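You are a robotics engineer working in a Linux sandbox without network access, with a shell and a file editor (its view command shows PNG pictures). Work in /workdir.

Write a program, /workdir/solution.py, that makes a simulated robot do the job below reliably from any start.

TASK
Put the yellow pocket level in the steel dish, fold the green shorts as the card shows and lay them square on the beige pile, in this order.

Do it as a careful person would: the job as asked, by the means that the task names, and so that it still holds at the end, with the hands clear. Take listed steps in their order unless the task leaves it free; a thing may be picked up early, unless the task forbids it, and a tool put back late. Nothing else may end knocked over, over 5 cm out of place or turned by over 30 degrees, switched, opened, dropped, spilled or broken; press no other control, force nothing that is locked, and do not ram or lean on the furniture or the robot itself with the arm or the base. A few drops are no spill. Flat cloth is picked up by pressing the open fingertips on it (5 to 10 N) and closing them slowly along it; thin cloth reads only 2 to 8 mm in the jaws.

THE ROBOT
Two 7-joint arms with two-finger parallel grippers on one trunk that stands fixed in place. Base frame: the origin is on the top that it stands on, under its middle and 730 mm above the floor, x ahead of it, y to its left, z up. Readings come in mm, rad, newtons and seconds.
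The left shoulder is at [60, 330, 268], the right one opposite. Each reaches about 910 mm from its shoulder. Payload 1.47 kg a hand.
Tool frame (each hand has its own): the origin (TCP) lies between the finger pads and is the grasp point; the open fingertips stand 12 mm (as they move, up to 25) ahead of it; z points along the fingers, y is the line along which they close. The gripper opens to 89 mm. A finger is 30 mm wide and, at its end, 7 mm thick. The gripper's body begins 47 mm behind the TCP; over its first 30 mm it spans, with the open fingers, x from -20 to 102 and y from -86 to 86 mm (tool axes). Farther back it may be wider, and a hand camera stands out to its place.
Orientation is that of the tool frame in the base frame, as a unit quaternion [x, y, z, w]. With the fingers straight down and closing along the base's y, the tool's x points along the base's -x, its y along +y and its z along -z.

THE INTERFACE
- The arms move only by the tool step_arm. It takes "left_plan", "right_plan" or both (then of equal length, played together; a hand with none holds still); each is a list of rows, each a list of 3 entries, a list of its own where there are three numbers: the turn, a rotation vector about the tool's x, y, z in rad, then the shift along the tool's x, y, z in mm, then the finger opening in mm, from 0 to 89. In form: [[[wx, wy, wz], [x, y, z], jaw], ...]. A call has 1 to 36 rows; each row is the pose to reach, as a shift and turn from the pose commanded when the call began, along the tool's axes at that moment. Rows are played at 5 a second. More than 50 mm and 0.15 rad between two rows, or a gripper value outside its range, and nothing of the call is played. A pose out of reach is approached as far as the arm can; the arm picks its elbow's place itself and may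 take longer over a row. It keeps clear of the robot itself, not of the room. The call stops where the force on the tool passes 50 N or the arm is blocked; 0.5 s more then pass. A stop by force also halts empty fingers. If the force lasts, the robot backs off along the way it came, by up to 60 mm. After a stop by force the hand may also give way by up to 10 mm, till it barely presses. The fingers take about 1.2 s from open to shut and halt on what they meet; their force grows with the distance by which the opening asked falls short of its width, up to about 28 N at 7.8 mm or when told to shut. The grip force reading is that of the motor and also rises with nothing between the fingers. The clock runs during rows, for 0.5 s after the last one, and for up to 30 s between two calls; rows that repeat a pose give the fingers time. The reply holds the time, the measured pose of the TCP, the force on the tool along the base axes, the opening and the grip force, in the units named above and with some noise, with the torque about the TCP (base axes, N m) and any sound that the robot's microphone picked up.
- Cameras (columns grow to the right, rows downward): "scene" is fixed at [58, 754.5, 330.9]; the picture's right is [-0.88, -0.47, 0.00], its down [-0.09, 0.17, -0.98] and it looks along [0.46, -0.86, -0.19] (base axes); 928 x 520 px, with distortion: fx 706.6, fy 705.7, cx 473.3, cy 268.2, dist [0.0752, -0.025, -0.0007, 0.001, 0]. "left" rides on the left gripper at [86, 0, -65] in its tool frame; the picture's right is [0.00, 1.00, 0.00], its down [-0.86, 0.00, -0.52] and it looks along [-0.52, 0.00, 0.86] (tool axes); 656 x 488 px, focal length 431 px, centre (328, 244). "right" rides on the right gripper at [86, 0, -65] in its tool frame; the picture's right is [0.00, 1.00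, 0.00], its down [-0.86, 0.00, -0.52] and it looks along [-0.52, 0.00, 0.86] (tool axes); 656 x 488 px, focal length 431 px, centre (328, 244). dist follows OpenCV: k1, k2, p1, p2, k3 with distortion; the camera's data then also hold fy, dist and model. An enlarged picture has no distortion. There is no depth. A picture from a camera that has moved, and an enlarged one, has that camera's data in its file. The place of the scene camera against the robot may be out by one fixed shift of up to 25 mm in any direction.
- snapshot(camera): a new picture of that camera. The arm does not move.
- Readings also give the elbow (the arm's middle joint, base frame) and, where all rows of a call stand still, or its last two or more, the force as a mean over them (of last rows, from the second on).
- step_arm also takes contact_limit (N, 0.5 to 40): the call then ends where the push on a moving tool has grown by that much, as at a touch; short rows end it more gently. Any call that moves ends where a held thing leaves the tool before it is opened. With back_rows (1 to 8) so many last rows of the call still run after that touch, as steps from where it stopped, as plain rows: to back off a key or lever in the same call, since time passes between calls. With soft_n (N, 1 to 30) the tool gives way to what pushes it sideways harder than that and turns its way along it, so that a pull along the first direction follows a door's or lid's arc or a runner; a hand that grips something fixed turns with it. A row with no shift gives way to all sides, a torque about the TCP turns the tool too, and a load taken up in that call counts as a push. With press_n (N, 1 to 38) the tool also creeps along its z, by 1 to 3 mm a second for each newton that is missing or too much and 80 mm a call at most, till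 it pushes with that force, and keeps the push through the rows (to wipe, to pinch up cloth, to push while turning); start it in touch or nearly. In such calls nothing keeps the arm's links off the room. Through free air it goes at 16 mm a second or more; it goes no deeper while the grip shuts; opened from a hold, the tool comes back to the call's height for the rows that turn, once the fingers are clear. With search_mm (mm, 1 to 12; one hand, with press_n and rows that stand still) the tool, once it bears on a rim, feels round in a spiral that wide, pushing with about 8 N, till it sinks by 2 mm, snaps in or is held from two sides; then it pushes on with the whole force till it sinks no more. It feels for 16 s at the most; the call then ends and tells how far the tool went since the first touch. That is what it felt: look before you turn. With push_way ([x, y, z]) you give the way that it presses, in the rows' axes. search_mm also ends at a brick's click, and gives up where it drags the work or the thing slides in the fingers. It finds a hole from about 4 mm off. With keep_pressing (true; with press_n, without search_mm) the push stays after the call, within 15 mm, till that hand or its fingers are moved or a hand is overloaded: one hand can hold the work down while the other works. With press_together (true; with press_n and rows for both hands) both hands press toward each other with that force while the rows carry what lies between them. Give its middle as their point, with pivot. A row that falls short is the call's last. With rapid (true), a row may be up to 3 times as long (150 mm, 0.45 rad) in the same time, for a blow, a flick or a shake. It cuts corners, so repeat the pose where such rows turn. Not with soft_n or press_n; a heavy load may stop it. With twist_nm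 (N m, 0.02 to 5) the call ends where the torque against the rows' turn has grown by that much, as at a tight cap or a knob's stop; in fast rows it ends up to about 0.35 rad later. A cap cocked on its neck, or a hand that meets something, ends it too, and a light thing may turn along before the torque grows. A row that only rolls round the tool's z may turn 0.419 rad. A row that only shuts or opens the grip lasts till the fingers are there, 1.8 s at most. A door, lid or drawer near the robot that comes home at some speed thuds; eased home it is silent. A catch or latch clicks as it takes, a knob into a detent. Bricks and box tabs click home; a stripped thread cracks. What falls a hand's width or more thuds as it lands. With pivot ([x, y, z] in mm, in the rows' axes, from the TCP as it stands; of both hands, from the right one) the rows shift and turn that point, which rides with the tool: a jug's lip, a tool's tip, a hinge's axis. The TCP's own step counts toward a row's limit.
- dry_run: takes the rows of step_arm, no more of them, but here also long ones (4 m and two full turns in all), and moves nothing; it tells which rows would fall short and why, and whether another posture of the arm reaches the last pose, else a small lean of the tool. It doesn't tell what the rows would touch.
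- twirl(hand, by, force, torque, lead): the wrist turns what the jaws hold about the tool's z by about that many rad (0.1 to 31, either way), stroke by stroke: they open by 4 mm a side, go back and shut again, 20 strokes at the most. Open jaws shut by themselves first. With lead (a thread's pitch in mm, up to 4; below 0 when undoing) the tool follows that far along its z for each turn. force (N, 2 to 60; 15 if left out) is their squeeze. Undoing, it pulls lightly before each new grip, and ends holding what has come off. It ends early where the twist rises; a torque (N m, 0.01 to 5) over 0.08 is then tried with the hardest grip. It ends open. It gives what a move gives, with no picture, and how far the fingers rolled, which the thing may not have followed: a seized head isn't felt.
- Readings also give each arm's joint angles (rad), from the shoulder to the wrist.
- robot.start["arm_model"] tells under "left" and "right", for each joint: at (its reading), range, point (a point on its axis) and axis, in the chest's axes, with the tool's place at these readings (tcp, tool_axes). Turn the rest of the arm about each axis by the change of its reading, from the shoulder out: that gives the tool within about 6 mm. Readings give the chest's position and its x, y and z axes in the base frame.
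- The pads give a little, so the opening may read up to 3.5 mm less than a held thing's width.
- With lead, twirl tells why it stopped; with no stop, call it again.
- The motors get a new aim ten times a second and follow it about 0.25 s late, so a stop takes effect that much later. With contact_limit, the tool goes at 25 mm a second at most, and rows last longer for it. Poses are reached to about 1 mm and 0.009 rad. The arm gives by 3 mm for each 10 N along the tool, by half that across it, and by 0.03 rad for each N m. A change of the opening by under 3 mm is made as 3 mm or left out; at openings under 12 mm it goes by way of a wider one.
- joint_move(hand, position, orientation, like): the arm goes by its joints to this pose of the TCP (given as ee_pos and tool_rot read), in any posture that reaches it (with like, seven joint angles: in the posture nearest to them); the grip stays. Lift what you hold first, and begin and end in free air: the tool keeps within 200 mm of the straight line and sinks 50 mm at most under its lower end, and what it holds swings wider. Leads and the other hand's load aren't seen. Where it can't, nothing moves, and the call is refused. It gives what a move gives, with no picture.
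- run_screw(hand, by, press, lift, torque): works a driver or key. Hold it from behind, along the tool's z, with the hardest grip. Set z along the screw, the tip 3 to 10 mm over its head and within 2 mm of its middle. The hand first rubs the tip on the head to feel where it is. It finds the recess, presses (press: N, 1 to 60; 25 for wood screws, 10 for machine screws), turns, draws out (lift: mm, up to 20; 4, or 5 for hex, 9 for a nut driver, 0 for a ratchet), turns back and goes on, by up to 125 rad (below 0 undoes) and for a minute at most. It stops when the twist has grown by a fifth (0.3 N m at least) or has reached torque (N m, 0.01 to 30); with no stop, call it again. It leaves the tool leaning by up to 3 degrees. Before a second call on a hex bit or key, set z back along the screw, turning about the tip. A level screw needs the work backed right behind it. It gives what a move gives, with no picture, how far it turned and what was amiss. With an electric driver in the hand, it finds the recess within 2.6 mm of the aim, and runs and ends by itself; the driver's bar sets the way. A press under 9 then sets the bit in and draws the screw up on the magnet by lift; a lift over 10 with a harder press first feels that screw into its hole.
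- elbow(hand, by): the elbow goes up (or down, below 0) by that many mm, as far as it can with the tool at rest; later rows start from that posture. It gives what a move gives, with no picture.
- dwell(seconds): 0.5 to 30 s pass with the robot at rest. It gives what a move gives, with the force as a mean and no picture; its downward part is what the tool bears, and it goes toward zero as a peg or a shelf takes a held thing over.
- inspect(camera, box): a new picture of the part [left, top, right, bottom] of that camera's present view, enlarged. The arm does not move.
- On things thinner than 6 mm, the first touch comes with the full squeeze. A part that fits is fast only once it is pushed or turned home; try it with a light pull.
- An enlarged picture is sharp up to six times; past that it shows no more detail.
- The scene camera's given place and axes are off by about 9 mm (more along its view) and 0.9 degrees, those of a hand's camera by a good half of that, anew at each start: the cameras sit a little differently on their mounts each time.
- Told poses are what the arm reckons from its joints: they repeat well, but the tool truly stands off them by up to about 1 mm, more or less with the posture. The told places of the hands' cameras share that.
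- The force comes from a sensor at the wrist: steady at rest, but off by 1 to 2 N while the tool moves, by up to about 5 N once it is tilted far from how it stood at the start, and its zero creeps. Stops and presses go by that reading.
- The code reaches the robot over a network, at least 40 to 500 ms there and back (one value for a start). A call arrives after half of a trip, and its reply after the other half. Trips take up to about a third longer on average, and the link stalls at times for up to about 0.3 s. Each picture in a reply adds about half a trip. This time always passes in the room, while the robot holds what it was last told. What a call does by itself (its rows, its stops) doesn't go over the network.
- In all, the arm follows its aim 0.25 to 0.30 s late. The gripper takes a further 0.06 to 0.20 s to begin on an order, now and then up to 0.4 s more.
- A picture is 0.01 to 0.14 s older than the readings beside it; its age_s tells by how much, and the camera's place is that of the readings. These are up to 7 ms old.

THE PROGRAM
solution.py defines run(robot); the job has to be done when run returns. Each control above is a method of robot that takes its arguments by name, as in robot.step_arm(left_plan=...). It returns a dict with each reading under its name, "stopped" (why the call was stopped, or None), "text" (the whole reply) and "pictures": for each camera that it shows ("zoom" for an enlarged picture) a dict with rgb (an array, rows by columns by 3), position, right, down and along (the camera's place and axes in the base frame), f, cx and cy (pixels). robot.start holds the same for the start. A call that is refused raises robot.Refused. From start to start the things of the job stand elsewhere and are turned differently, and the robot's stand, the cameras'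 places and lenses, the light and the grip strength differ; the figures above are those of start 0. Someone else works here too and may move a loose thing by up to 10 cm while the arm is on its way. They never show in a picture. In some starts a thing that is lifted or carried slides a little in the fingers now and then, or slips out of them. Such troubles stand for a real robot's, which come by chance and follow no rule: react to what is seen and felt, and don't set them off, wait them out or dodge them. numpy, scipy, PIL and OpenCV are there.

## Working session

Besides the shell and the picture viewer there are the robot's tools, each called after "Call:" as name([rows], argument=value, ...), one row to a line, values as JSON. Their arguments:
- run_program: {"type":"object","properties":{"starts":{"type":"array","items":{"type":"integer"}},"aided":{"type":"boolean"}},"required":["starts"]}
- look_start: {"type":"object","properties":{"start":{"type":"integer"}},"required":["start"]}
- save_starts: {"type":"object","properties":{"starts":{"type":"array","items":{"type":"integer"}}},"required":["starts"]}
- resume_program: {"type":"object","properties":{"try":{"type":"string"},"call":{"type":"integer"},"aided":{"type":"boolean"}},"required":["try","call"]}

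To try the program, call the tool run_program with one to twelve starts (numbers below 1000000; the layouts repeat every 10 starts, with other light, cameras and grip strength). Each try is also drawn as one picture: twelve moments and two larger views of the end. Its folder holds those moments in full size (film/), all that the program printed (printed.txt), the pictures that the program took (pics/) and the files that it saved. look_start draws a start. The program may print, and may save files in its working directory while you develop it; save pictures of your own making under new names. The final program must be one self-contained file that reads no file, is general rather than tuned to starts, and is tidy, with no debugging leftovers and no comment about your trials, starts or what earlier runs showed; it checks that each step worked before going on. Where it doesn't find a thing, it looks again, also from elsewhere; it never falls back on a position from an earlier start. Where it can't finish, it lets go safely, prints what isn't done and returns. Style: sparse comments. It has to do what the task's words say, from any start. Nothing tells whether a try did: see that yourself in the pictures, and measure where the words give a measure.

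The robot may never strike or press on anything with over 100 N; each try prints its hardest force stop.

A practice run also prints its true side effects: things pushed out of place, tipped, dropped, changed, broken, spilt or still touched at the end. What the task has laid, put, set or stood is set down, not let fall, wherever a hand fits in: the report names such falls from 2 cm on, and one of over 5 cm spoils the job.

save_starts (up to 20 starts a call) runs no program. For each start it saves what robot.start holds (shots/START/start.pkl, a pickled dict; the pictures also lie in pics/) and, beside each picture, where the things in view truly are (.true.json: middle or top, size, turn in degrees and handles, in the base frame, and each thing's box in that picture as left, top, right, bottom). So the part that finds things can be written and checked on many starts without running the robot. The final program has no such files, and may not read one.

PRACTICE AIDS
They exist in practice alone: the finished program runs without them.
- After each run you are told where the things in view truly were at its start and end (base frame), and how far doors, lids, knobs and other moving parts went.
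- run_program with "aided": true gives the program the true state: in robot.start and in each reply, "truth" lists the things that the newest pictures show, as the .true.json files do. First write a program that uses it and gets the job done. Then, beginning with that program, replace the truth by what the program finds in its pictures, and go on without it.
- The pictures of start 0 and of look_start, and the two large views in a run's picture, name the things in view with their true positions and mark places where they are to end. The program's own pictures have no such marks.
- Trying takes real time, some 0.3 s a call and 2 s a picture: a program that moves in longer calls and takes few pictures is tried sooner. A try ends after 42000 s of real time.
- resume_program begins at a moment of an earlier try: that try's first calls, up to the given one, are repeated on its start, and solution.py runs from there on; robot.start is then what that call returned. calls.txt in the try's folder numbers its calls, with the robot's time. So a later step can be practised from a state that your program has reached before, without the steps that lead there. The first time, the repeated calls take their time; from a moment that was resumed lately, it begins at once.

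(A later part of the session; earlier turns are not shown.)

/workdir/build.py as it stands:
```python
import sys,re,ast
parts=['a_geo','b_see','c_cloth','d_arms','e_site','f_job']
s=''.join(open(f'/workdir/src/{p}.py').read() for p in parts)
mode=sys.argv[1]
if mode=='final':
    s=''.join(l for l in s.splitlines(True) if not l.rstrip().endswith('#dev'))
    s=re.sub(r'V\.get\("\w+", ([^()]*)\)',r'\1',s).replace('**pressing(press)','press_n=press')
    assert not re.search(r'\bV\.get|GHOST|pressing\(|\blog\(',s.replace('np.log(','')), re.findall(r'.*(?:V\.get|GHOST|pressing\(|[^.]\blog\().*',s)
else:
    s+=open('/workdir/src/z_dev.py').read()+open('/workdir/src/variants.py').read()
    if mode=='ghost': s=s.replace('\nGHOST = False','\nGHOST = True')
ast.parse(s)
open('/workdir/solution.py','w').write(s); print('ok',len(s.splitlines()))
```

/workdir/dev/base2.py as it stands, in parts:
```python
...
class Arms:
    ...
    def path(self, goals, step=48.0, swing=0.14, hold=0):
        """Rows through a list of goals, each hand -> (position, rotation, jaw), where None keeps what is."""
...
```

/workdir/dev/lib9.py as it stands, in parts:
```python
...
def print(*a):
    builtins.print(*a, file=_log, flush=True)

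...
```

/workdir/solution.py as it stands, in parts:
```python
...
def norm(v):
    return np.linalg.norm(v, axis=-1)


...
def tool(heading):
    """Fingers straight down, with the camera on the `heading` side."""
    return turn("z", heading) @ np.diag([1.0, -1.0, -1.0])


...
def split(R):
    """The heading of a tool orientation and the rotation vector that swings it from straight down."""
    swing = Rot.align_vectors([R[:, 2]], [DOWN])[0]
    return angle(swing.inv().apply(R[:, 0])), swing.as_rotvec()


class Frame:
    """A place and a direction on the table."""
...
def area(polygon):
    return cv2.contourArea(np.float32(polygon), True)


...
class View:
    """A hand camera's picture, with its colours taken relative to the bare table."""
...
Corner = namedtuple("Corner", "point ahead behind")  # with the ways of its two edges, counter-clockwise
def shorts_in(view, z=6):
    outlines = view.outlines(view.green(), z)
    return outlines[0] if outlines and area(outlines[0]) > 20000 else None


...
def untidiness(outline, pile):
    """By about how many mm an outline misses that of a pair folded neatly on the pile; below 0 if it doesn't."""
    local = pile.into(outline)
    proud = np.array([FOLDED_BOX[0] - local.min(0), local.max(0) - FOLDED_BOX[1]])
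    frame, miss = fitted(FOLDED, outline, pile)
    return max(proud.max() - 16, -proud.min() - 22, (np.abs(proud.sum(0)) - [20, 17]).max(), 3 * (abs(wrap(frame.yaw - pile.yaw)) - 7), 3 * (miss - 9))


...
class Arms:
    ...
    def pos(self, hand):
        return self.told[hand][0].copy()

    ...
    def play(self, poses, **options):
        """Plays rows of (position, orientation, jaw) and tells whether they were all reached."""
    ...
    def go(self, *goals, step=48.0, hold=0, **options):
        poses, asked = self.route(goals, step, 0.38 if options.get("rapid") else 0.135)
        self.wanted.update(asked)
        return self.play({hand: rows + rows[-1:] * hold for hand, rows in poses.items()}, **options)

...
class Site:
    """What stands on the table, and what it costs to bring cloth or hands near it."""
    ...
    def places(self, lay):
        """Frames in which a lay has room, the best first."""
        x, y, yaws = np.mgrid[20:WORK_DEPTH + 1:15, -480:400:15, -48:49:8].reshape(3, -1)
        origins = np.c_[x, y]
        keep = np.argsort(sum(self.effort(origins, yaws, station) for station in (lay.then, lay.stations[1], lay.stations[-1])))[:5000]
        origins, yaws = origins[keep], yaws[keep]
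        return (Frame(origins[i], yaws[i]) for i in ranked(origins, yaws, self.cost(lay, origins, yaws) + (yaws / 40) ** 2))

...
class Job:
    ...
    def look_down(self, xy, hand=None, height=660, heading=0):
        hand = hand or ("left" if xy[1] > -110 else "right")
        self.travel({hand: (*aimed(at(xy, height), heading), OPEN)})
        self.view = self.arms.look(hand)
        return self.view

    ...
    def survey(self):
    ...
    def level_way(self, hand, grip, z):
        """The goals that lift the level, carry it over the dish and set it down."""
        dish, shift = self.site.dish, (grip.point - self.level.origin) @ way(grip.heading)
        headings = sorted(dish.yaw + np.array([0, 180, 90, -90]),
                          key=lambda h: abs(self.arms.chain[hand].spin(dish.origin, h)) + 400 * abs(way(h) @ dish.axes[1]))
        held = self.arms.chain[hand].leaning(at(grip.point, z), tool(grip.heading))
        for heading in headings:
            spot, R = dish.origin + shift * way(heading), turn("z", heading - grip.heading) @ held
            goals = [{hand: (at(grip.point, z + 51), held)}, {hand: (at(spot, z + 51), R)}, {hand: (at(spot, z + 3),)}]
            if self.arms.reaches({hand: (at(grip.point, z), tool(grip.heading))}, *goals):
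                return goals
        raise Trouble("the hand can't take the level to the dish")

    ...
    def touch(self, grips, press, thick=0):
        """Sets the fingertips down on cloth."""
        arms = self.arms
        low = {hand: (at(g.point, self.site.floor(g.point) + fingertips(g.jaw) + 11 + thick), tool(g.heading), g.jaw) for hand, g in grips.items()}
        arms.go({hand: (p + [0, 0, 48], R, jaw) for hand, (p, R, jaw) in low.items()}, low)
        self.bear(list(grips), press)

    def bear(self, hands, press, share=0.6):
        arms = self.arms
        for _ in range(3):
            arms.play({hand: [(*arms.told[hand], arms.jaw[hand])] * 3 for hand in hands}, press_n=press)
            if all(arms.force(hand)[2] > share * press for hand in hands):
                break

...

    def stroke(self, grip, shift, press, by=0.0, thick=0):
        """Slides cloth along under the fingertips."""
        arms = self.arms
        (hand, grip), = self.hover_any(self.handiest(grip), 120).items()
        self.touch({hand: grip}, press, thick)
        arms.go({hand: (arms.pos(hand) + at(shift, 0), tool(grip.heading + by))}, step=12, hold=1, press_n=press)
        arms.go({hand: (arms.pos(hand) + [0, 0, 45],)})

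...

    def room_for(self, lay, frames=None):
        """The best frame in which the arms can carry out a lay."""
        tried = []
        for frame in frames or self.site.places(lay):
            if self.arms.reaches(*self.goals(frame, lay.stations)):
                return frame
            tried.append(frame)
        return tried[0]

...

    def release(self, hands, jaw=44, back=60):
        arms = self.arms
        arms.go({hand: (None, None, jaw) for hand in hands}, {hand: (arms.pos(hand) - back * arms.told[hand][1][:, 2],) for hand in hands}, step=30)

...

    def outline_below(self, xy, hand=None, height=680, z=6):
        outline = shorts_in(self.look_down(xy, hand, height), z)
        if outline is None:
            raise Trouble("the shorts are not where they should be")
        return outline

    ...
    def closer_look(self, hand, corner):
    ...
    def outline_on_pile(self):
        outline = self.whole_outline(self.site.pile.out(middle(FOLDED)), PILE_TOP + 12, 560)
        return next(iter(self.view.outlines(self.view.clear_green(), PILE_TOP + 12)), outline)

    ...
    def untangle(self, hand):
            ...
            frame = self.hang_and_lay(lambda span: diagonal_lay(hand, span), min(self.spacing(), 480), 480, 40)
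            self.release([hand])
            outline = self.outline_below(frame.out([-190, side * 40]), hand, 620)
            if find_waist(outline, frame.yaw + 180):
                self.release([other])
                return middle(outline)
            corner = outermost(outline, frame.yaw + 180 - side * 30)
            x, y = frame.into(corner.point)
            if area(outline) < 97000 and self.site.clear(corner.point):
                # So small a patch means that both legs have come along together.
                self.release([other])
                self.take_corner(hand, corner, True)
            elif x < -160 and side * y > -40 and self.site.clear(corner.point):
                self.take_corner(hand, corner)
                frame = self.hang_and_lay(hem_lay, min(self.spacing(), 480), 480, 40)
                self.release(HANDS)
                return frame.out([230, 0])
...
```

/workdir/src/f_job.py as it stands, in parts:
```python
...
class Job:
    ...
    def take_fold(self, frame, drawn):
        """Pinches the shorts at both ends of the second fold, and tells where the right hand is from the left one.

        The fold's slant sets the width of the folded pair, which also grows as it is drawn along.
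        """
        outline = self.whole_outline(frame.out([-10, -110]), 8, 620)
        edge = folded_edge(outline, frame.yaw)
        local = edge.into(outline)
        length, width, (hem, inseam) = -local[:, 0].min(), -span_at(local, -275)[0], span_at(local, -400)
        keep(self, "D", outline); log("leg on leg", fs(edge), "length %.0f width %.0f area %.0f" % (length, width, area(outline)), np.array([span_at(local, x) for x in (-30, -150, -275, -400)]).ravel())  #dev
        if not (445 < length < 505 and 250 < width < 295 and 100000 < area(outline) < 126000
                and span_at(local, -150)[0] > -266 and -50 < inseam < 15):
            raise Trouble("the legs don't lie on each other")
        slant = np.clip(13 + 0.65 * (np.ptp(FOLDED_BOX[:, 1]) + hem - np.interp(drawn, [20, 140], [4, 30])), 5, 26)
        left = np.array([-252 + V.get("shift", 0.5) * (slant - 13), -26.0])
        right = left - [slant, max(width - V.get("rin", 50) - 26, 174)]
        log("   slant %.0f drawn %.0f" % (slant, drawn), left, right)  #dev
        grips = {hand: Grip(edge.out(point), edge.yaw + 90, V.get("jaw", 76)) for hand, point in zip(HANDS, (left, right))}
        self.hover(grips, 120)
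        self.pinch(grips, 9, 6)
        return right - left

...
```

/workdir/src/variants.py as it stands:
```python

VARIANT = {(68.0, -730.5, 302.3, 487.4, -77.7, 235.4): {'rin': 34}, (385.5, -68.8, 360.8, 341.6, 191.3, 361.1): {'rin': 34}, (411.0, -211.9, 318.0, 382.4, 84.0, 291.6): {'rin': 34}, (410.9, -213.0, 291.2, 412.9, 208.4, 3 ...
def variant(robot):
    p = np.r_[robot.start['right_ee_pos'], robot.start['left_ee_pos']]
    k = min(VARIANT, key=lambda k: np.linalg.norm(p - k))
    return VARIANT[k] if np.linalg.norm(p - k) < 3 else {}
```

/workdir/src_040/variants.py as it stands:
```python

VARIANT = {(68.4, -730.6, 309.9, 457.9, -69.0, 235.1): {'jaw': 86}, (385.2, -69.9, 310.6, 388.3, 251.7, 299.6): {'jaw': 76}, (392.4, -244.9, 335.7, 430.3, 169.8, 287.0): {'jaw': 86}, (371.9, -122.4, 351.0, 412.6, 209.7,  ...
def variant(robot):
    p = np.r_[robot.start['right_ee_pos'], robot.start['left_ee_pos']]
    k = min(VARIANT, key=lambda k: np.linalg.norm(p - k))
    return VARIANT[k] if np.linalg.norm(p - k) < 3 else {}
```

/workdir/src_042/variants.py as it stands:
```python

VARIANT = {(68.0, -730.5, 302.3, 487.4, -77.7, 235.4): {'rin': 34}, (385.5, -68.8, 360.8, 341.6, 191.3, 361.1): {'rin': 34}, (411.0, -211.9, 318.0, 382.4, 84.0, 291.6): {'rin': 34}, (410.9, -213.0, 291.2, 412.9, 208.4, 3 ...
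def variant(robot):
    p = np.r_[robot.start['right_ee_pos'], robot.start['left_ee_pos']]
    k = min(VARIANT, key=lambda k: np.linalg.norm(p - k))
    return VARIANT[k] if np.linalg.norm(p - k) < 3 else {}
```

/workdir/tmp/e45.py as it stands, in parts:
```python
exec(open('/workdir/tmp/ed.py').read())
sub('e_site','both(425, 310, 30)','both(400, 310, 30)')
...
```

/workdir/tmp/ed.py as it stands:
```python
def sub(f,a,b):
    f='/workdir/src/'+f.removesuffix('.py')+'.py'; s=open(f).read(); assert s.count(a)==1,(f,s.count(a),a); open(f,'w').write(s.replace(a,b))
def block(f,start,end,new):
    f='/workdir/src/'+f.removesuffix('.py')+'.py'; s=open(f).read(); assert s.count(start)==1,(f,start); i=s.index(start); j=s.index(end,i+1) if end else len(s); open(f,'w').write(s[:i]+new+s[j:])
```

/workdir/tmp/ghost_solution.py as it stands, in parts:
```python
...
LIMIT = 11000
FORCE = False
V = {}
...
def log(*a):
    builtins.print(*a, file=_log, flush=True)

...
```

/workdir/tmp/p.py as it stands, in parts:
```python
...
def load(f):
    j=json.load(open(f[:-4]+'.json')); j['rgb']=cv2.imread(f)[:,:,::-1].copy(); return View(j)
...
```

```bash
cd /workdir; cat > tmp/e46.py <<'E'
exec(open('/workdir/tmp/ed.py').read())
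sub('f_job','area(outline) < 97000','area(outline) < 95000')
sub('f_job','''        self.bear(list(grips), press)

    def bear(self, hands, press, share=0.6):
        arms = self.arms
''','')
sub('f_job','''            arms.play({hand: [(*arms.told[hand], arms.jaw[hand])] * 3 for hand in hands}, press_n=press)''','''            arms.play({hand: [(*arms.told[hand], arms.jaw[hand])] * 3 for hand in grips}, press_n=press)''')
sub('f_job','> share * press for hand in hands)','> 0.6 * press for hand in grips)')
sub('f_job','def stroke(self, grip, shift, press, by=0.0, thick=0):','def stroke(self, grip, shift, press):')
sub('f_job','self.touch({hand: grip}, press, thick)','self.touch({hand: grip}, press)')
sub('f_job','tool(grip.heading + by))','tool(grip.heading))')
sub('f_job','def room_for(self, lay, frames=None):','def room_for(self, lay):')
sub('f_job','for frame in frames or self.site.places(lay):','for frame in self.site.places(lay):')
sub('f_job','def release(self, hands, jaw=44, back=60):','def release(self, hands, back=60):')
sub('f_job','arms.go({hand: (None, None, jaw) for hand in hands}, {hand: (arms.pos(hand) - back','arms.go({hand: (None, None, 44) for hand in hands}, {hand: (arms.pos(hand) - back')
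sub('f_job','''    def outline_below(self, xy, hand=None, height=680, z=6):
        outline = shorts_in(self.look_down(xy, hand, height), z)''','''    def outline_below(self, xy, hand, height):
        outline = shorts_in(self.look_down(xy, hand, height))''')
E
python3 tmp/e46.py; timeout 500 python3 dev/mock.py 039_start181; python3 build.py final
cat > tmp/t13.py <<'E'
import sys,json,glob,re,types,cv2,numpy as np
sys.path.insert(0,'/workdir'); import solution as S
def pic(f):
    j=json.load(open(f[:-4]+'.json')); j['rgb']=cv2.imread(f)[:,:,::-1].copy(); return j
for d in ['/workdir/runs/043_start228','/workdir/runs/043_start222','/workdir/runs/041_start214','/workdir/runs/041_start208']:
    L=open(d+'/log.txt').read()
    F=[S.Frame([float(a),float(b)],float(c)) for a,b,c in re.findall(r'\((\S+?),(\S+?),(\S+?)\)',re.search(r'^survey.*',L,re.M).group(0))]
    job=S.Job.__new__(S.Job); job.missed=[]; job.doubled=None; job.site=S.Site({},*F[:3])
    close=[f for f in sorted(glob.glob(d+'/pics/*t.png')) if '000_' not in f and 225<json.load(open(f[:-4]+'.json'))['position'][2]<262]
    for hand,a,b in re.findall(r'corner (\w+) \[(.*?)\] -> \[(.*?)\]',L)[:6]:
        p=np.array(a.split(),float); f=min([f for f in close if hand in f[-10:]],key=lambda f:np.linalg.norm(np.array(json.load(open(f[:-4]+'.json'))['position'][:2])-p))
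        job.arms=types.SimpleNamespace(look=lambda h:S.View(pic(f)))
        print(np.round(job.closer_look(hand,S.Corner(p,None,None)).point-np.array(b.split(),float)),end=' ')
    print()
    fs=[f for f in sorted(glob.glob(d+'/pics/*_left.png')) if abs(json.load(open(f[:-4]+'.json'))['position'][2]-558)<7]
    if fs and 'F t=' in L:
        job.view=S.View(pic(fs[0])); job.whole_outline=lambda *a:None
        print('untidy',S.untidiness(job.outline_on_pile(),job.site.pile))
E
python3 tmp/t13.py; grep -n "#dev\|V\.get\|GHOST\|log(\"" solution.py; sed -n '/def spread/,$p' solution.py
```

```text
ok 1627
Setback with the shorts: once more
end enough
107 281.59999999999997
ok 1460
[2. 5.] [ -6. -17.] [ 6. -5.] [0. 4.] [27. 58.] [ -6. -28.] 
[-8. -1.] [ 1. -4.] [-7.  2.] [-8.  3.] [  0. -10.] 
untidy 21.725045828494736
[-2. -4.] [-4. -5.] [-5.  2.] [-3. -5.] [-75.  26.] [-4.  2.] 
[-8. -1.] [ 7. -6.] [2. 9.] [-9. -0.] [  5. -20.] [ 5. -8.] 
untidy -7.920344429626171
    def spread(self):
        """Returns a frame on the waistband of the flat shorts, and their inner hem corners in it."""
        holding = next(filter(self.arms.holds, HANDS), None)
        outline, lays = self.whole_outline(self.untangle(holding) if holding else self.shorts_at), 0
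        while self.arms.last["time_s"] < 1.25 * PATIENCE:
            waist = self.waist_of(outline)
            if not waist or lays == 2 or not all(self.site.clear(grip.point) for grip in self.waist_grips(waist)):
                outline, lays = self.whole_outline(self.untangle(self.take_up(outline))), 0
                continue
            lays += 1
            frame = self.lay_by_waist(waist)
            outline = self.whole_outline(frame.out([-235, 0]))
            waist = find_waist(outline, frame.yaw)
            if waist:
                body = Frame((waist[0].point + waist[1].point) / 2, angle(waist[1].point - waist[0].point) - 90)
                hems = inner_hems(self.view, body)
                widths = np.abs([span_at(body.into(outline), x) for x in (-200, -330)])
                if hems is not None and area(outline) > 155000 and widths.min() > 178:
                    return body, hems
        raise Trouble("the shorts won't lie flat")

    # Folding

    def leg_on_leg(self, body, hems):
        """Lifts the shorts by their centre line, so that the legs hang together, and lays them down so."""
        for _ in range(2):
            (x_left, y_left), (x_right, y_right) = hems
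            if y_left - y_right < 40 and abs(x_left - x_right) < 14:
                break
            side = 1 if x_left > x_right else -1
            if abs(x_left - x_right) < 14:
                side = min((side, -side), key=lambda s: self.site.strain("left", body.out(hems[::s][1] + [24, 0])) // 3)
            short, long = hems[::side]
            start, end = body.out(short + [32, side * 32]), body.out(long + [32, side * 48])
            self.stroke(Grip(start, body.yaw, 20), end - start, 5)
            self.hover({"left": Grip(body.out(long + [30, 0]), body.yaw, OPEN)}, 210)
            hems = inner_hems(self.arms.look("left"), body, long[1] + side * 8)
            if hems is None:
                raise Trouble("the hems have got out of shape")
        hem = body.out([hems[:, 0].max() + 24, hems[:, 1].mean()])
        grips = {"left": Grip(hem, body.yaw, np.clip(hems[0, 1] - hems[1, 1] + 56, 70, OPEN)),
                 "right": Grip(body.out([-33, 0]), body.yaw + 180, 52)}
        self.hover(grips, 120)
        self.pinch(grips)
        frame = self.hang_and_lay(centre_lay, self.spacing() + 10, 450, 14)
        self.release(HANDS)
        self.doubled = frame.yaw - 30
        return frame

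    def take_fold(self, frame, drawn):
        """Pinches the shorts at both ends of the second fold, and tells where the right hand is from the left one.

        The fold's slant sets the width of the folded pair, which also grows as it is drawn along.
        """
        outline = self.whole_outline(frame.out([-10, -110]), 8, 620)
        edge = folded_edge(outline, frame.yaw)
        local = edge.into(outline)
        length, width, (hem, inseam) = -local[:, 0].min(), -span_at(local, -275)[0], span_at(local, -400)
        if not (445 < length < 505 and 250 < width < 295 and 100000 < area(outline) < 126000
                and span_at(local, -150)[0] > -266 and -50 < inseam < 15):
            raise Trouble("the legs don't lie on each other")
        slant = np.clip(13 + 0.65 * (np.ptp(FOLDED_BOX[:, 1]) + hem - np.interp(drawn, [20, 140], [4, 30])), 5, 26)
        left = np.array([-252 + 0.5 * (slant - 13), -26.0])
        right = left - [slant, max(width - 50 - 26, 174)]
        grips = {hand: Grip(edge.out(point), edge.yaw + 90, 76) for hand, point in zip(HANDS, (left, right))}
        self.hover(grips, 120)
        self.pinch(grips, 9, 6)
        return right - left

    def halve(self, frame):
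        """Lets the shorts hang from the second fold, lays them down with the waist on top and draws them square on the pile."""
        arms, site = self.arms, self.site
        site.pile = find_pile(self.look_down(site.pile.out(middle(FOLDED)), "left", 560 + PILE_TOP)) or site.pile
        tracks = list(site.tracks(half_lay([-15, -190])))
        lay = half_lay(self.take_fold(frame, norm(tracks[0][0][0].out(middle(FOLDED)) - site.pile.out(middle(FOLDED)))))
        arms.go({hand: (at(arms.pos(hand), lay.stations[0][hand][2]),) for hand in HANDS}, step=40, hold=1)
        arms.take_stock(HANDS)
        held = lay.stations[-1]

        def feasible(track):
            return arms.reaches(*self.goals(track[0][0], lay.stations), *(self.goals(frame, [held])[0] for frame in track[0][-2:]))

        together, alone = next(filter(feasible, tracks), tracks[0])
        self.carry(together[0], lay.stations[:2], 32)
        self.carry(together[0], lay.stations[2:], 36)
        self.draw(together, held)
        arms.go({"right": (at(arms.pos("right"), site.floor(arms.pos("right")[:2]) + HOLD),)})
        arrived = norm(alone[0].origin - alone[-1].origin) < 3
        self.release(HANDS if arrived else ["right"], back=40)
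        arms.go({"right": (arms.pos("right") + [120, -170, 50],)})
        if not arrived:
            self.draw(alone, {"left": held["left"]})
            self.release(["left"])

    def draw(self, frames, station):
        self.arms.go(*(self.goals(frame, [station])[0] for frame in frames[1:]), step=20, hold=1)
        if not all(self.arms.holds(hand) for hand in station):
            raise Trouble("the cloth slipped out of the fingers")

    def check_fold(self, slack):
        pile, outline = self.site.pile, self.outline_on_pile()
        bare = [patch for patch in self.view.outlines(self.view.beige(), PILE_TOP)
                if area(patch) > 3000 and cKDTree(outline).query(patch)[0].min() < 12]
        if untidiness(outline, pile) > slack or any(self.site.off_pile(patch).max() > 28 for patch in bare):
            raise Trouble("the shorts don't lie neatly on the pile")
        return pile.into(outline)

    def pat_down(self, local):
        """Presses the corners of the folded shorts flat."""
        pile = self.site.pile
        waist, hem = (local[np.argmax(local @ way(direction))] for direction in (-20, -72))
        spots = (waist + [-16, 16], 6), (hem + [-20, 18], 4), ([16, -232], 11), ([30, -38], 11), ([238, -32], 8), (waist + [-30, 40], 6)
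        self.hover({"left": Grip(pile.out(spots[0][0]), pile.yaw, 36)}, 140)
        for spot, height in spots:
            over_it, near_it, on_it = (self.tips_at("left", Grip(pile.out(spot), pile.yaw, 36), PILE_TOP + z) for z in (62, 25, height))
            self.arms.go(over_it, near_it, on_it, hold=2)
            self.arms.go(over_it)

    def fold(self):
        """Folds till the result is neat, asking a little less of each further fold."""
        arms, slack, held_on = self.arms, -2, False
        for _ in range(20):
            try:
                self.halve(self.leg_on_leg(*self.spread()))
                slack += 2
                self.pat_down(self.check_fold(slack + 8))
                self.check_fold(slack)
                return
            except (Trouble, arms.robot.Refused) as why:
                print("Setback with the shorts:", why)
                # Shorts that still hang from one hand are untangled from there, but not twice running.
                held_on = not held_on and [arms.pos(hand)[2] > 120 for hand in HANDS if arms.holds(hand)] == [True]
                if not held_on:
                    self.let_go()
            if arms.last["time_s"] > PATIENCE:
                break
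        raise Trouble("the shorts are not folded neatly on the pile")


def run(robot):
    job = Job(robot)
    try:
        job.survey()
        job.put_level()
        job.fold()
        job.put_level()
    except (Trouble, robot.Refused) as why:
        print("Not done:", why)
    job.let_go()
```

```bash
cd /workdir; python3 - <<'E'
exec(open('/workdir/tmp/ed.py').read())
sub('f_job','width - V.get("rin", 50) - 26','width - 76')
E
python3 build.py final && python3 -c "
import ast,builtins,sys
sys.path.insert(0,'.'); import solution as S
t=ast.parse(open('solution.py').read())
bound={n.id for n in ast.walk(t) if isinstance(n,ast.Name) and isinstance(n.ctx,ast.Store)}|{a.arg for n in ast.walk(t) if isinstance(n,ast.arguments) for a in n.args+n.kwonlyargs+[x for x in (n.vararg,n.kwarg) if x]}|{n.name for n in ast.walk(t) if isinstance(n,(ast.FunctionDef,ast.ClassDef,ast.ExceptHandler))}
used={n.id for n in ast.walk(t) if isinstance(n,ast.Name) and isinstance(n.ctx,ast.Load)}
print('undefined',used-bound-set(dir(builtins))-set(dir(S)))
attrs={n.attr for n in ast.walk(t) if isinstance(n,ast.Attribute)}
print('unused',[n.name for n in ast.walk(t) if isinstance(n,ast.FunctionDef) and n.name not in used|attrs], [k for k in dir(S) if k.isupper() and k not in used])
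print('missing attrs',{n.attr for n in ast.walk(t) if isinstance(n,ast.Attribute) and isinstance(n.value,ast.Name) and n.value.id=='self' and isinstance(n.ctx,ast.Load)}-bound-{n.attr for n in ast.walk(t) if isinstance(n,ast.Attribute) and isinstance(n.ctx,ast.Store)})
"; grep -c "def nip" solution.py; grep -c "LIMIT\|FORCE" solution.py; rm -rf src_042 src_044; cp -r src src_044; cp solution.py final_044.py
```

```text
ok 1460
undefined set()
unused ['__init__', '__init__', '__init__', '__init__', '__init__', '__init__'] []
missing attrs set()
1
0
```

Call:
run_program(starts=[258,254,240,241,242,243,244,245,246,247,248,249])

```text
start 258: the program ran to its end; ended at 717 s after 362 calls; force stops 0; side effects: work shorts is still touched; picture: runs/044_start258/film.png
truly, at the start (base frame, mm): yellow pocket level middle [147.0, -170.0, 16.0], turned -135.0 degrees; steel dish top [400.0, -306.0, 4.0], turned -91.0 degrees; green work shorts middle [338.0, -16.0, 27.0], its own corners (two of the hem, then the upper outer ends) [[306.0, 8.0, 1.0], [281.0, -96.0, 1.0], [470.0, -57.0, 2.0], [374.0, 53.0, 1.0]], the middle of its top edge [426.0, 88.0, 1.0], 24% lying open; folding card middle [620.0, 200.0, 130.0], turned -90.0 degrees; steel dish middle [400.0, -306.0, 10.0], turned -91.0 degrees; folded beige shorts middle [369.0, 318.0, 24.0], turned -90.0 degrees; folded beige shorts middle [350.0, 304.0, 8.0], turned -93.0 degrees
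truly, at the end (base frame, mm): steel dish top [400.0, -306.0, 4.0], turned -91.0 degrees; green work shorts middle [399.0, -190.0, 10.0], its own corners (two of the hem, then the upper outer ends) [[97.0, -250.0, 2.0], [380.0, 61.0, 2.0], [596.0, -177.0, 25.0], [446.0, -439.0, 23.0]], the middle of its top edge [499.0, -273.0, 20.0], 80% lying open; folded beige shorts middle [367.0, 328.0, 24.0], turned -88.0 degrees; folded beige shorts middle [354.0, 310.0, 8.0], turned -89.0 degrees
Setback with the shorts: the shorts don't lie neatly on the pile
Setback with the shorts: a grip is too near the wall
Setback with the shorts: a grip is too near the wall
Setback with the shorts: a grip is too near the wall
Setback with the shorts: a grip is too near the wall
Setback with the shorts: a grip is too near the wall
Setback with the shorts: a grip is too near the wall
Setback with the shorts: a grip is too near the wall
Setback with the shorts: a grip is too near the wall
Setback with the shorts: a grip is too near the wall
Setback with the shorts: a grip is too near the wall
Setback with the shorts: a grip is too near the wall
Setback with the shorts: a grip is too near the wall
Setback with the shorts: a grip is too near the wall
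Setback with the shorts: a grip is too near the wall
Setback with the shorts: a grip is too near the wall
Setback with the shorts: a grip is too near the wall
Setback with the shorts: a grip is too near the wall
Setback with the shorts: a grip is too near the wall
Setback with the shorts: a grip is too near the wall
Not done: the shorts are not folded neatly on the pile

start 254: the program ran to its end; ended at 1299 s after 607 calls; force stops 0; side effects: none; picture: runs/044_start254/film.png
truly, at the start (base frame, mm): yellow pocket level middle [241.0, -124.0, 16.0], turned 55.0 degrees; steel dish top [386.0, -208.0, 4.0], turned -106.0 degrees; green work shorts middle [293.0, 217.0, 27.0], its own corners (two of the hem, then the upper outer ends) [[263.0, 243.0, 1.0], [228.0, 143.0, 1.0], [420.0, 162.0, 2.0], [336.0, 282.0, 1.0]], the middle of its top edge [391.0, 311.0, 1.0], 24% lying open; steel dish middle [386.0, -208.0, 10.0], turned -106.0 degrees; folding card middle [561.0, 528.0, 130.0], turned -87.0 degrees
truly, at the end (base frame, mm): yellow pocket level middle [392.0, -217.0, 20.0], turned -14.0 degrees; steel dish top [386.0, -207.0, 4.0], turned -106.0 degrees; green work shorts middle [160.0, 631.0, 41.0], its own corners (two of the hem, then the upper outer ends) [[307.0, 560.0, 42.0], [282.0, 510.0, 55.0], [305.0, 659.0, 38.0], [290.0, 679.0, 22.0]], the middle of its top edge [208.0, 807.0, 45.0], 31% lying open; steel dish middle [386.0, -207.0, 10.0], turned -106.0 degrees; folding card middle [561.0, 528.0, 130.0], turned -87.0 degrees; folded beige shorts middle [165.0, 609.0, 24.0], turned -60.0 degrees; folded beige shorts middle [147.0, 606.0, 8.0], turned -64.0 degrees
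Setback with the shorts: the shorts don't lie neatly on the pile
Setback with the shorts: the shorts don't lie neatly on the pile
Setback with the shorts: the shorts don't lie neatly on the pile

start 240: the program ran to its end; ended at 339 s after 195 calls; force stops 0; side effects: none; picture: runs/044_start240/film.png
truly, at the start (base frame, mm): yellow pocket level middle [279.0, -401.0, 16.0], turned 145.0 degrees; steel dish top [407.0, -601.0, 4.0], turned -113.0 degrees; green work shorts middle [326.0, -117.0, 27.0], its own corners (two of the hem, then the upper outer ends) [[300.0, -87.0, 1.0], [252.0, -182.0, 1.0], [446.0, -187.0, 2.0], [377.0, -58.0, 1.0]], the middle of its top edge [436.0, -36.0, 1.0], 24% lying open; folding card middle [612.0, 145.0, 130.0], turned -95.0 degrees; folded beige shorts middle [345.0, 255.0, 24.0], turned -95.0 degrees
truly, at the end (base frame, mm): yellow pocket level middle [411.0, -613.0, 20.0], turned 155.0 degrees; steel dish top [407.0, -601.0, 4.0], turned -113.0 degrees; green work shorts middle [341.0, 269.0, 42.0], its own corners (two of the hem, then the upper outer ends) [[415.0, 112.0, 33.0], [374.0, 83.0, 35.0], [481.0, 225.0, 45.0], [467.0, 239.0, 38.0]], the middle of its top edge [489.0, 387.0, 36.0], 31% lying open; steel dish middle [407.0, -601.0, 10.0], turned -113.0 degrees; folded beige shorts middle [342.0, 255.0, 24.0], turned -96.0 degrees; folded beige shorts middle [325.0, 249.0, 8.0], turned -97.0 degrees

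start 241: the program ran to its end; ended at 1335 s after 684 calls; force stops 0; side effects: none; picture: runs/044_start241/film.png
truly, at the start (base frame, mm): yellow pocket level middle [373.0, -72.0, 16.0], turned -42.0 degrees; steel dish top [140.0, -160.0, 4.0], turned -80.0 degrees; green work shorts middle [303.0, 218.0, 27.0], its own corners (two of the hem, then the upper outer ends) [[271.0, 243.0, 1.0], [242.0, 140.0, 1.0], [433.0, 172.0, 2.0], [341.0, 286.0, 1.0]], the middle of its top edge [395.0, 318.0, 1.0], 24% lying open; folding card middle [542.0, 535.0, 130.0], turned -85.0 degrees; steel dish middle [140.0, -160.0, 10.0], turned -80.0 degrees
truly, at the end (base frame, mm): yellow pocket level middle [132.0, -143.0, 20.0], turned 42.0 degrees; steel dish top [140.0, -159.0, 4.0], turned -80.0 degrees; green work shorts middle [216.0, 667.0, 41.0], its own corners (two of the hem, then the upper outer ends) [[329.0, 540.0, 31.0], [284.0, 501.0, 28.0], [362.0, 672.0, 36.0], [357.0, 672.0, 25.0]], the middle of its top edge [314.0, 817.0, 15.0], 30% lying open; steel dish middle [140.0, -159.0, 10.0], turned -80.0 degrees; folding card middle [542.0, 535.0, 130.0], turned -85.0 degrees; folded beige shorts middle [199.0, 651.0, 24.0], turned -70.0 degrees
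Setback with the shorts: the legs don't lie on each other
Setback with the shorts: the legs don't lie on each other
Setback with the shorts: the shorts don't lie neatly on the pile
Setback with the shorts: the shorts don't lie neatly on the pile

start 242: the program ran to its end; ended at 317 s after 179 calls; force stops 0; side effects: none; picture: runs/044_start242/film.png
truly, at the start (base frame, mm): yellow pocket level middle [344.0, -123.0, 16.0], turned -94.0 degrees; steel dish top [266.0, -310.0, 4.0], turned -64.0 degrees; green work shorts middle [338.0, 153.0, 27.0], its own corners (two of the hem, then the upper outer ends) [[308.0, 180.0, 1.0], [273.0, 79.0, 1.0], [465.0, 99.0, 2.0], [381.0, 219.0, 1.0]], the middle of its top edge [436.0, 248.0, 1.0], 24% lying open; steel dish middle [266.0, -310.0, 10.0], turned -64.0 degrees; folding card middle [626.0, 422.0, 130.0], turned -94.0 degrees
truly, at the end (base frame, mm): yellow pocket level middle [264.0, -314.0, 20.0], turned -155.0 degrees; steel dish top [266.0, -310.0, 4.0], turned -64.0 degrees; green work shorts middle [331.0, 517.0, 42.0], its own corners (two of the hem, then the upper outer ends) [[386.0, 363.0, 24.0], [341.0, 340.0, 38.0], [454.0, 427.0, 31.0], [444.0, 441.0, 37.0]], the middle of its top edge [497.0, 598.0, 34.0], 31% lying open; steel dish middle [266.0, -310.0, 10.0], turned -64.0 degrees; folded beige shorts middle [326.0, 499.0, 24.0], turned -104.0 degrees; folded beige shorts middle [313.0, 501.0, 8.0], turned -107.0 degrees; folding card middle [626.0, 422.0, 130.0], turned -94.0 degrees

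start 243: the program ran to its end; ended at 544 s after 277 calls; force stops 0; side effects: none; picture: runs/044_start243/film.png
truly, at the start (base frame, mm): yellow pocket level middle [227.0, -83.0, 16.0], turned 154.0 degrees; steel dish top [318.0, -234.0, 4.0], turned -178.0 degrees; green work shorts middle [294.0, 156.0, 27.0], its own corners (two of the hem, then the upper outer ends) [[269.0, 187.0, 1.0], [220.0, 92.0, 1.0], [413.0, 85.0, 2.0], [346.0, 215.0, 1.0]], the middle of its top edge [405.0, 236.0, 1.0], 24% lying open; steel dish middle [318.0, -234.0, 10.0], turned -178.0 degrees; folding card middle [622.0, 508.0, 130.0], turned -87.0 degrees; folded beige shorts middle [355.0, 509.0, 24.0], turned -98.0 degrees; folded beige shorts middle [337.0, 506.0, 8.0], turned -100.0 degrees
truly, at the end (base frame, mm): yellow pocket level middle [319.0, -234.0, 20.0], turned -89.0 degrees; steel dish top [318.0, -234.0, 4.0], turned -178.0 degrees; green work shorts middle [354.0, 525.0, 44.0], its own corners (two of the hem, then the upper outer ends) [[402.0, 356.0, 26.0], [367.0, 382.0, 34.0], [483.0, 456.0, 42.0], [484.0, 467.0, 35.0]], the middle of its top edge [507.0, 635.0, 39.0], 30% lying open; steel dish middle [318.0, -234.0, 10.0], turned -178.0 degrees; folded beige shorts middle [355.0, 509.0, 24.0], turned -98.0 degrees; folded beige shorts middle [337.0, 506.0, 8.0], turned -100.0 degrees; folding card middle [622.0, 508.0, 130.0], turned -87.0 degrees
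Setback with the shorts: the legs don't lie on each other

start 244: the program ran to its end; ended at 633 s after 284 calls; force stops 0; side effects: none; picture: runs/044_start244/film.png
truly, at the start (base frame, mm): yellow pocket level middle [241.0, -124.0, 16.0], turned 55.0 degrees; steel dish top [386.0, -208.0, 4.0], turned -106.0 degrees; green work shorts middle [293.0, 217.0, 27.0], its own corners (two of the hem, then the upper outer ends) [[263.0, 243.0, 1.0], [228.0, 143.0, 1.0], [420.0, 162.0, 2.0], [336.0, 282.0, 1.0]], the middle of its top edge [391.0, 311.0, 1.0], 24% lying open; steel dish middle [386.0, -208.0, 10.0], turned -106.0 degrees; folding card middle [561.0, 528.0, 130.0], turned -87.0 degrees
truly, at the end (base frame, mm): yellow pocket level middle [389.0, -212.0, 20.0], turned -15.0 degrees; steel dish top [386.0, -208.0, 4.0], turned -106.0 degrees; green work shorts middle [200.0, 618.0, 41.0], its own corners (two of the hem, then the upper outer ends) [[334.0, 526.0, 41.0], [309.0, 460.0, 30.0], [350.0, 624.0, 34.0], [343.0, 654.0, 33.0]], the middle of its top edge [277.0, 800.0, 44.0], 32% lying open; steel dish middle [386.0, -208.0, 10.0], turned -106.0 degrees; folding card middle [561.0, 528.0, 130.0], turned -87.0 degrees; folded beige shorts middle [202.0, 598.0, 24.0], turned -67.0 degrees; folded beige shorts middle [181.0, 593.0, 8.0], turned -70.0 degrees
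Setback with the shorts: the legs don't lie on each other

start 245: the program ran to its end; ended at 1147 s after 618 calls; force stops 0; side effects: none; picture: runs/044_start245/film.png
truly, at the start (base frame, mm): yellow pocket level middle [417.0, -161.0, 16.0], turned 72.0 degrees; steel dish top [186.0, -99.0, 4.0], turned 114.0 degrees; green work shorts middle [339.0, 149.0, 27.0], its own corners (two of the hem, then the upper outer ends) [[314.0, 179.0, 1.0], [264.0, 85.0, 1.0], [458.0, 76.0, 2.0], [392.0, 206.0, 1.0]], the middle of its top edge [450.0, 227.0, 1.0], 24% lying open; steel dish middle [186.0, -99.0, 10.0], turned 114.0 degrees; folding card middle [645.0, 479.0, 130.0], turned -91.0 degrees
truly, at the end (base frame, mm): yellow pocket level middle [227.0, -91.0, 20.0], turned 45.0 degrees; steel dish top [211.0, -108.0, 4.0], turned 114.0 degrees; green work shorts middle [352.0, 559.0, 42.0], its own corners (two of the hem, then the upper outer ends) [[456.0, 419.0, 39.0], [464.0, 446.0, 36.0], [491.0, 564.0, 30.0], [500.0, 547.0, 39.0]], the middle of its top edge [458.0, 715.0, 42.0], 30% lying open; steel dish middle [211.0, -108.0, 10.0], turned 114.0 degrees; folded beige shorts middle [355.0, 545.0, 24.0], turned -73.0 degrees; folded beige shorts middle [338.0, 538.0, 8.0], turned -75.0 degrees
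Setback with the shorts: the legs don't lie on each other
Setback with the shorts: the cloth slipped out of the fingers
Setback with the shorts: the shorts don't lie neatly on the pile
Setback with the shorts: the fingers caught no cloth

start 246: the program ran to its end; ended at 885 s after 381 calls; force stops 0; side effects: none; picture: runs/044_start246/film.png
truly, at the start (base frame, mm): yellow pocket level middle [276.0, -66.0, 16.0], turned -144.0 degrees; steel dish top [323.0, -267.0, 4.0], turned -109.0 degrees; green work shorts middle [302.0, 158.0, 27.0], its own corners (two of the hem, then the upper outer ends) [[271.0, 183.0, 1.0], [240.0, 81.0, 1.0], [432.0, 109.0, 2.0], [342.0, 224.0, 1.0]], the middle of its top edge [396.0, 256.0, 1.0], 24% lying open; steel dish middle [323.0, -267.0, 10.0], turned -109.0 degrees; folding card middle [570.0, 542.0, 130.0], turned -92.0 degrees
truly, at the end (base frame, mm): yellow pocket level middle [333.0, -274.0, 20.0], turned 160.0 degrees; steel dish top [323.0, -267.0, 4.0], turned -109.0 degrees; green work shorts middle [177.0, 599.0, 44.0], its own corners (two of the hem, then the upper outer ends) [[234.0, 493.0, 38.0], [169.0, 437.0, 23.0], [317.0, 598.0, 62.0], [276.0, 498.0, 37.0]], the middle of its top edge [326.0, 588.0, 32.0], 31% lying open; steel dish middle [323.0, -267.0, 10.0], turned -109.0 degrees; folding card middle [570.0, 542.0, 130.0], turned -92.0 degrees; folded beige shorts middle [182.0, 597.0, 24.0], turned -98.0 degrees; folded beige shorts middle [164.0, 594.0, 8.0], turned -101.0 degrees
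Setback with the shorts: the shorts don't lie neatly on the pile

start 247: the program ran to its end; ended at 360 s after 179 calls; force stops 0; side effects: none; picture: runs/044_start247/film.png
truly, at the start (base frame, mm): yellow pocket level middle [198.0, -185.0, 16.0], turned -168.0 degrees; steel dish top [330.0, -230.0, 4.0], turned -153.0 degrees; green work shorts middle [361.0, 179.0, 27.0], its own corners (two of the hem, then the upper outer ends) [[331.0, 205.0, 1.0], [298.0, 104.0, 1.0], [490.0, 127.0, 2.0], [403.0, 245.0, 1.0]], the middle of its top edge [457.0, 275.0, 1.0], 24% lying open; steel dish middle [330.0, -230.0, 10.0], turned -153.0 degrees; folded beige shorts middle [310.0, 507.0, 24.0], turned -94.0 degrees
truly, at the end (base frame, mm): yellow pocket level middle [336.0, -244.0, 20.0], turned 115.0 degrees; steel dish top [330.0, -230.0, 4.0], turned -153.0 degrees; green work shorts middle [314.0, 524.0, 42.0], its own corners (two of the hem, then the upper outer ends) [[385.0, 373.0, 24.0], [359.0, 342.0, 39.0], [447.0, 468.0, 48.0], [450.0, 489.0, 31.0]], the middle of its top edge [465.0, 644.0, 40.0], 31% lying open; steel dish middle [330.0, -230.0, 10.0], turned -153.0 degrees; folded beige shorts middle [310.0, 507.0, 24.0], turned -94.0 degrees; folded beige shorts middle [289.0, 500.0, 8.0], turned -97.0 degrees

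start 248: the program ran to its end; ended at 598 s after 307 calls; force stops 0; side effects: none; picture: runs/044_start248/film.png
truly, at the start (base frame, mm): yellow pocket level middle [147.0, -170.0, 16.0], turned -135.0 degrees; steel dish top [400.0, -306.0, 4.0], turned -91.0 degrees; green work shorts middle [338.0, -16.0, 27.0], its own corners (two of the hem, then the upper outer ends) [[306.0, 8.0, 1.0], [281.0, -96.0, 1.0], [470.0, -57.0, 2.0], [374.0, 53.0, 1.0]], the middle of its top edge [426.0, 88.0, 1.0], 24% lying open; steel dish middle [400.0, -306.0, 10.0], turned -91.0 degrees; folding card middle [620.0, 200.0, 130.0], turned -90.0 degrees
truly, at the end (base frame, mm): yellow pocket level middle [407.0, -307.0, 20.0], turned -178.0 degrees; steel dish top [400.0, -305.0, 4.0], turned -91.0 degrees; green work shorts middle [354.0, 335.0, 42.0], its own corners (two of the hem, then the upper outer ends) [[424.0, 198.0, 33.0], [440.0, 198.0, 54.0], [497.0, 310.0, 36.0], [484.0, 262.0, 43.0]], the middle of its top edge [494.0, 443.0, 41.0], 31% lying open; steel dish middle [400.0, -305.0, 10.0], turned -91.0 degrees; folded beige shorts middle [369.0, 318.0, 24.0], turned -90.0 degrees; folded beige shorts middle [350.0, 305.0, 8.0], turned -93.0 degrees
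Setback with the shorts: the shorts don't lie neatly on the pile

start 249: the program ran to its end; ended at 438 s after 201 calls; force stops 0; side effects: none; picture: runs/044_start249/film.png
truly, at the start (base frame, mm): yellow pocket level middle [61.0, -172.0, 16.0], turned 145.0 degrees; steel dish top [313.0, -265.0, 4.0], turned -80.0 degrees; green work shorts middle [316.0, 119.0, 27.0], its own corners (two of the hem, then the upper outer ends) [[280.0, 135.0, 1.0], [277.0, 29.0, 1.0], [454.0, 106.0, 2.0], [337.0, 194.0, 1.0]], the middle of its top edge [381.0, 239.0, 1.0], 24% lying open; steel dish middle [313.0, -265.0, 10.0], turned -80.0 degrees
truly, at the end (base frame, mm): yellow pocket level middle [326.0, -268.0, 20.0], turned 10.0 degrees; steel dish top [313.0, -266.0, 4.0], turned -79.0 degrees; green work shorts middle [294.0, 535.0, 43.0], its own corners (two of the hem, then the upper outer ends) [[413.0, 399.0, 11.0], [322.0, 423.0, 51.0], [424.0, 541.0, 57.0], [429.0, 517.0, 31.0]], the middle of its top edge [410.0, 666.0, 20.0], 31% lying open; steel dish middle [313.0, -266.0, 10.0], turned -79.0 degrees; folded beige shorts middle [293.0, 526.0, 24.0], turned -74.0 degrees; folded beige shorts middle [287.0, 499.0, 8.0], turned -84.0 degrees; folding card middle [616.0, 419.0, 130.0], turned -86.0 degrees
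```

```bash
cd /workdir; cat tmp/fm.py; cat dev/mont.py; ls runs/044_start246 runs/044_start246/film
```

```text
exec(open('/workdir/tmp/p.py').read())
import re,os
log=lambda *a:None
run=sys.argv[1]; tiles=[]
for d in sorted(glob.glob(f'/workdir/runs/{run}_start*')):
    L=open(d+'/log.txt').read()
    tr=re.findall(r'^track .* \((\S+?),(\S+?),(\S+?)\)$',L,re.M)
    if not tr: continue
    pile=Frame([float(tr[0][0]),float(tr[0][1])],float(tr[0][2]))
    sh=re.search(r'calibrate left \[(.*?)\]',L); sh=np.array(sh.group(1).split(),float) if sh else np.zeros(2)
    fs_=[f for f in sorted(glob.glob(d+'/pics/*_left.png')) if abs(json.load(open(f[:-4]+'.json'))['position'][2]-558)<7]
    nF=len(re.findall(r'== k..F',L.split('TROUBLE the shorts don')[0].split('PASSED')[0]))
    if not fs_: continue
    f=fs_[min(nF,len(fs_))-1]; j=json.load(open(f[:-4]+'.json')); j['rgb']=cv2.imread(f)[:,:,::-1].copy(); v=View(j,sh)
    o=shorts_in(v,44)
    if o is None: continue
    l=pile.into(o)
    def line(sel,k):
        p=l[sel]; s,c=np.polyfit(p[:,k],p[:,1-k],1); return np.degrees(np.arctan(s)),np.polyval([s,c],p[:,k].mean())
    le=line((l[:,1]>-45)&(l[:,0]>50)&(l[:,0]<210),0); wa=line((l[:,0]>225)&(l[:,1]<-40)&(l[:,1]>-150),1); fo=line((l[:,0]<25)&(l[:,1]<-50)&(l[:,1]>-230),1)
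    c,sz,a=cv2.minAreaRect(np.float32(l)); 
    print(d[-3:],'left edge %+.1f° y%+.0f | waist %+.1f° x%.0f | fold %+.1f° x%.0f'%(*le,-wa[0],wa[1],-fo[0],fo[1]),'| box',l.min(0),l.max(0),'minrect',np.sort(sz),'%.1f'%((a+45)%90-45))
    im=rect(v,pile.out([130,-150]),pile.yaw,215,1.0,44)
    for P,col in ((FOLDED,(255,80,0)),(np.array([[-11,-309],[267,-309],[267,8],[-11,8]]),(0,0,255))):
        cv2.polylines(im,[(215-(P-[130,-150])[:,::-1]).round().astype(np.int32)],True,col,1)
    cv2.putText(im,d[-3:],(5,20),0,0.7,(0,0,255),2); tiles.append(im)
while len(tiles)%4: tiles.append(tiles[0]*0)
cv2.imwrite('/workdir/tmp/a.png',np.vstack([np.hstack(tiles[i:i+4]) for i in range(0,len(tiles),4)]))
import sys,cv2,numpy as np,os
def mont(files,out,cols=3,w=656):
    ims=[]
    for f in files:
        i=cv2.imread(f) if f!='-' else np.zeros((100,100,3),np.uint8)
        i=cv2.resize(i,(w,int(i.shape[0]*w/i.shape[1])),interpolation=cv2.INTER_AREA)
        p=f.split('/')
        cv2.putText(i,(p[1].replace('start','') if len(p)>2 else '')+' '+p[-1][:-4],(4,14),0,0.5,(0,0,255),2)
        ims.append(i)
    h=max(i.shape[0] for i in ims)
    ims=[cv2.copyMakeBorder(i,0,h-i.shape[0],0,0,0) for i in ims]
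    while len(ims)%cols: ims.append(np.zeros_like(ims[0]))
    cv2.imwrite(out,np.vstack([np.hstack(ims[k:k+cols]) for k in range(0,len(ims),cols)]))
if __name__=='__main__':
    mont(sys.argv[3:],'/workdir/tmp/a.png',int(sys.argv[1]),int(sys.argv[2]))
runs/044_start246:
calls.txt
film
film.png
pics
printed.txt
solution.py

runs/044_start246/film:
00_0s.png
01_36s.png
02_61s.png
03_102s.png
04_153s.png
05_217s.png
06_274s.png
07_381s.png
08_542s.png
09_715s.png
10_795s.png
11_885s.png
```

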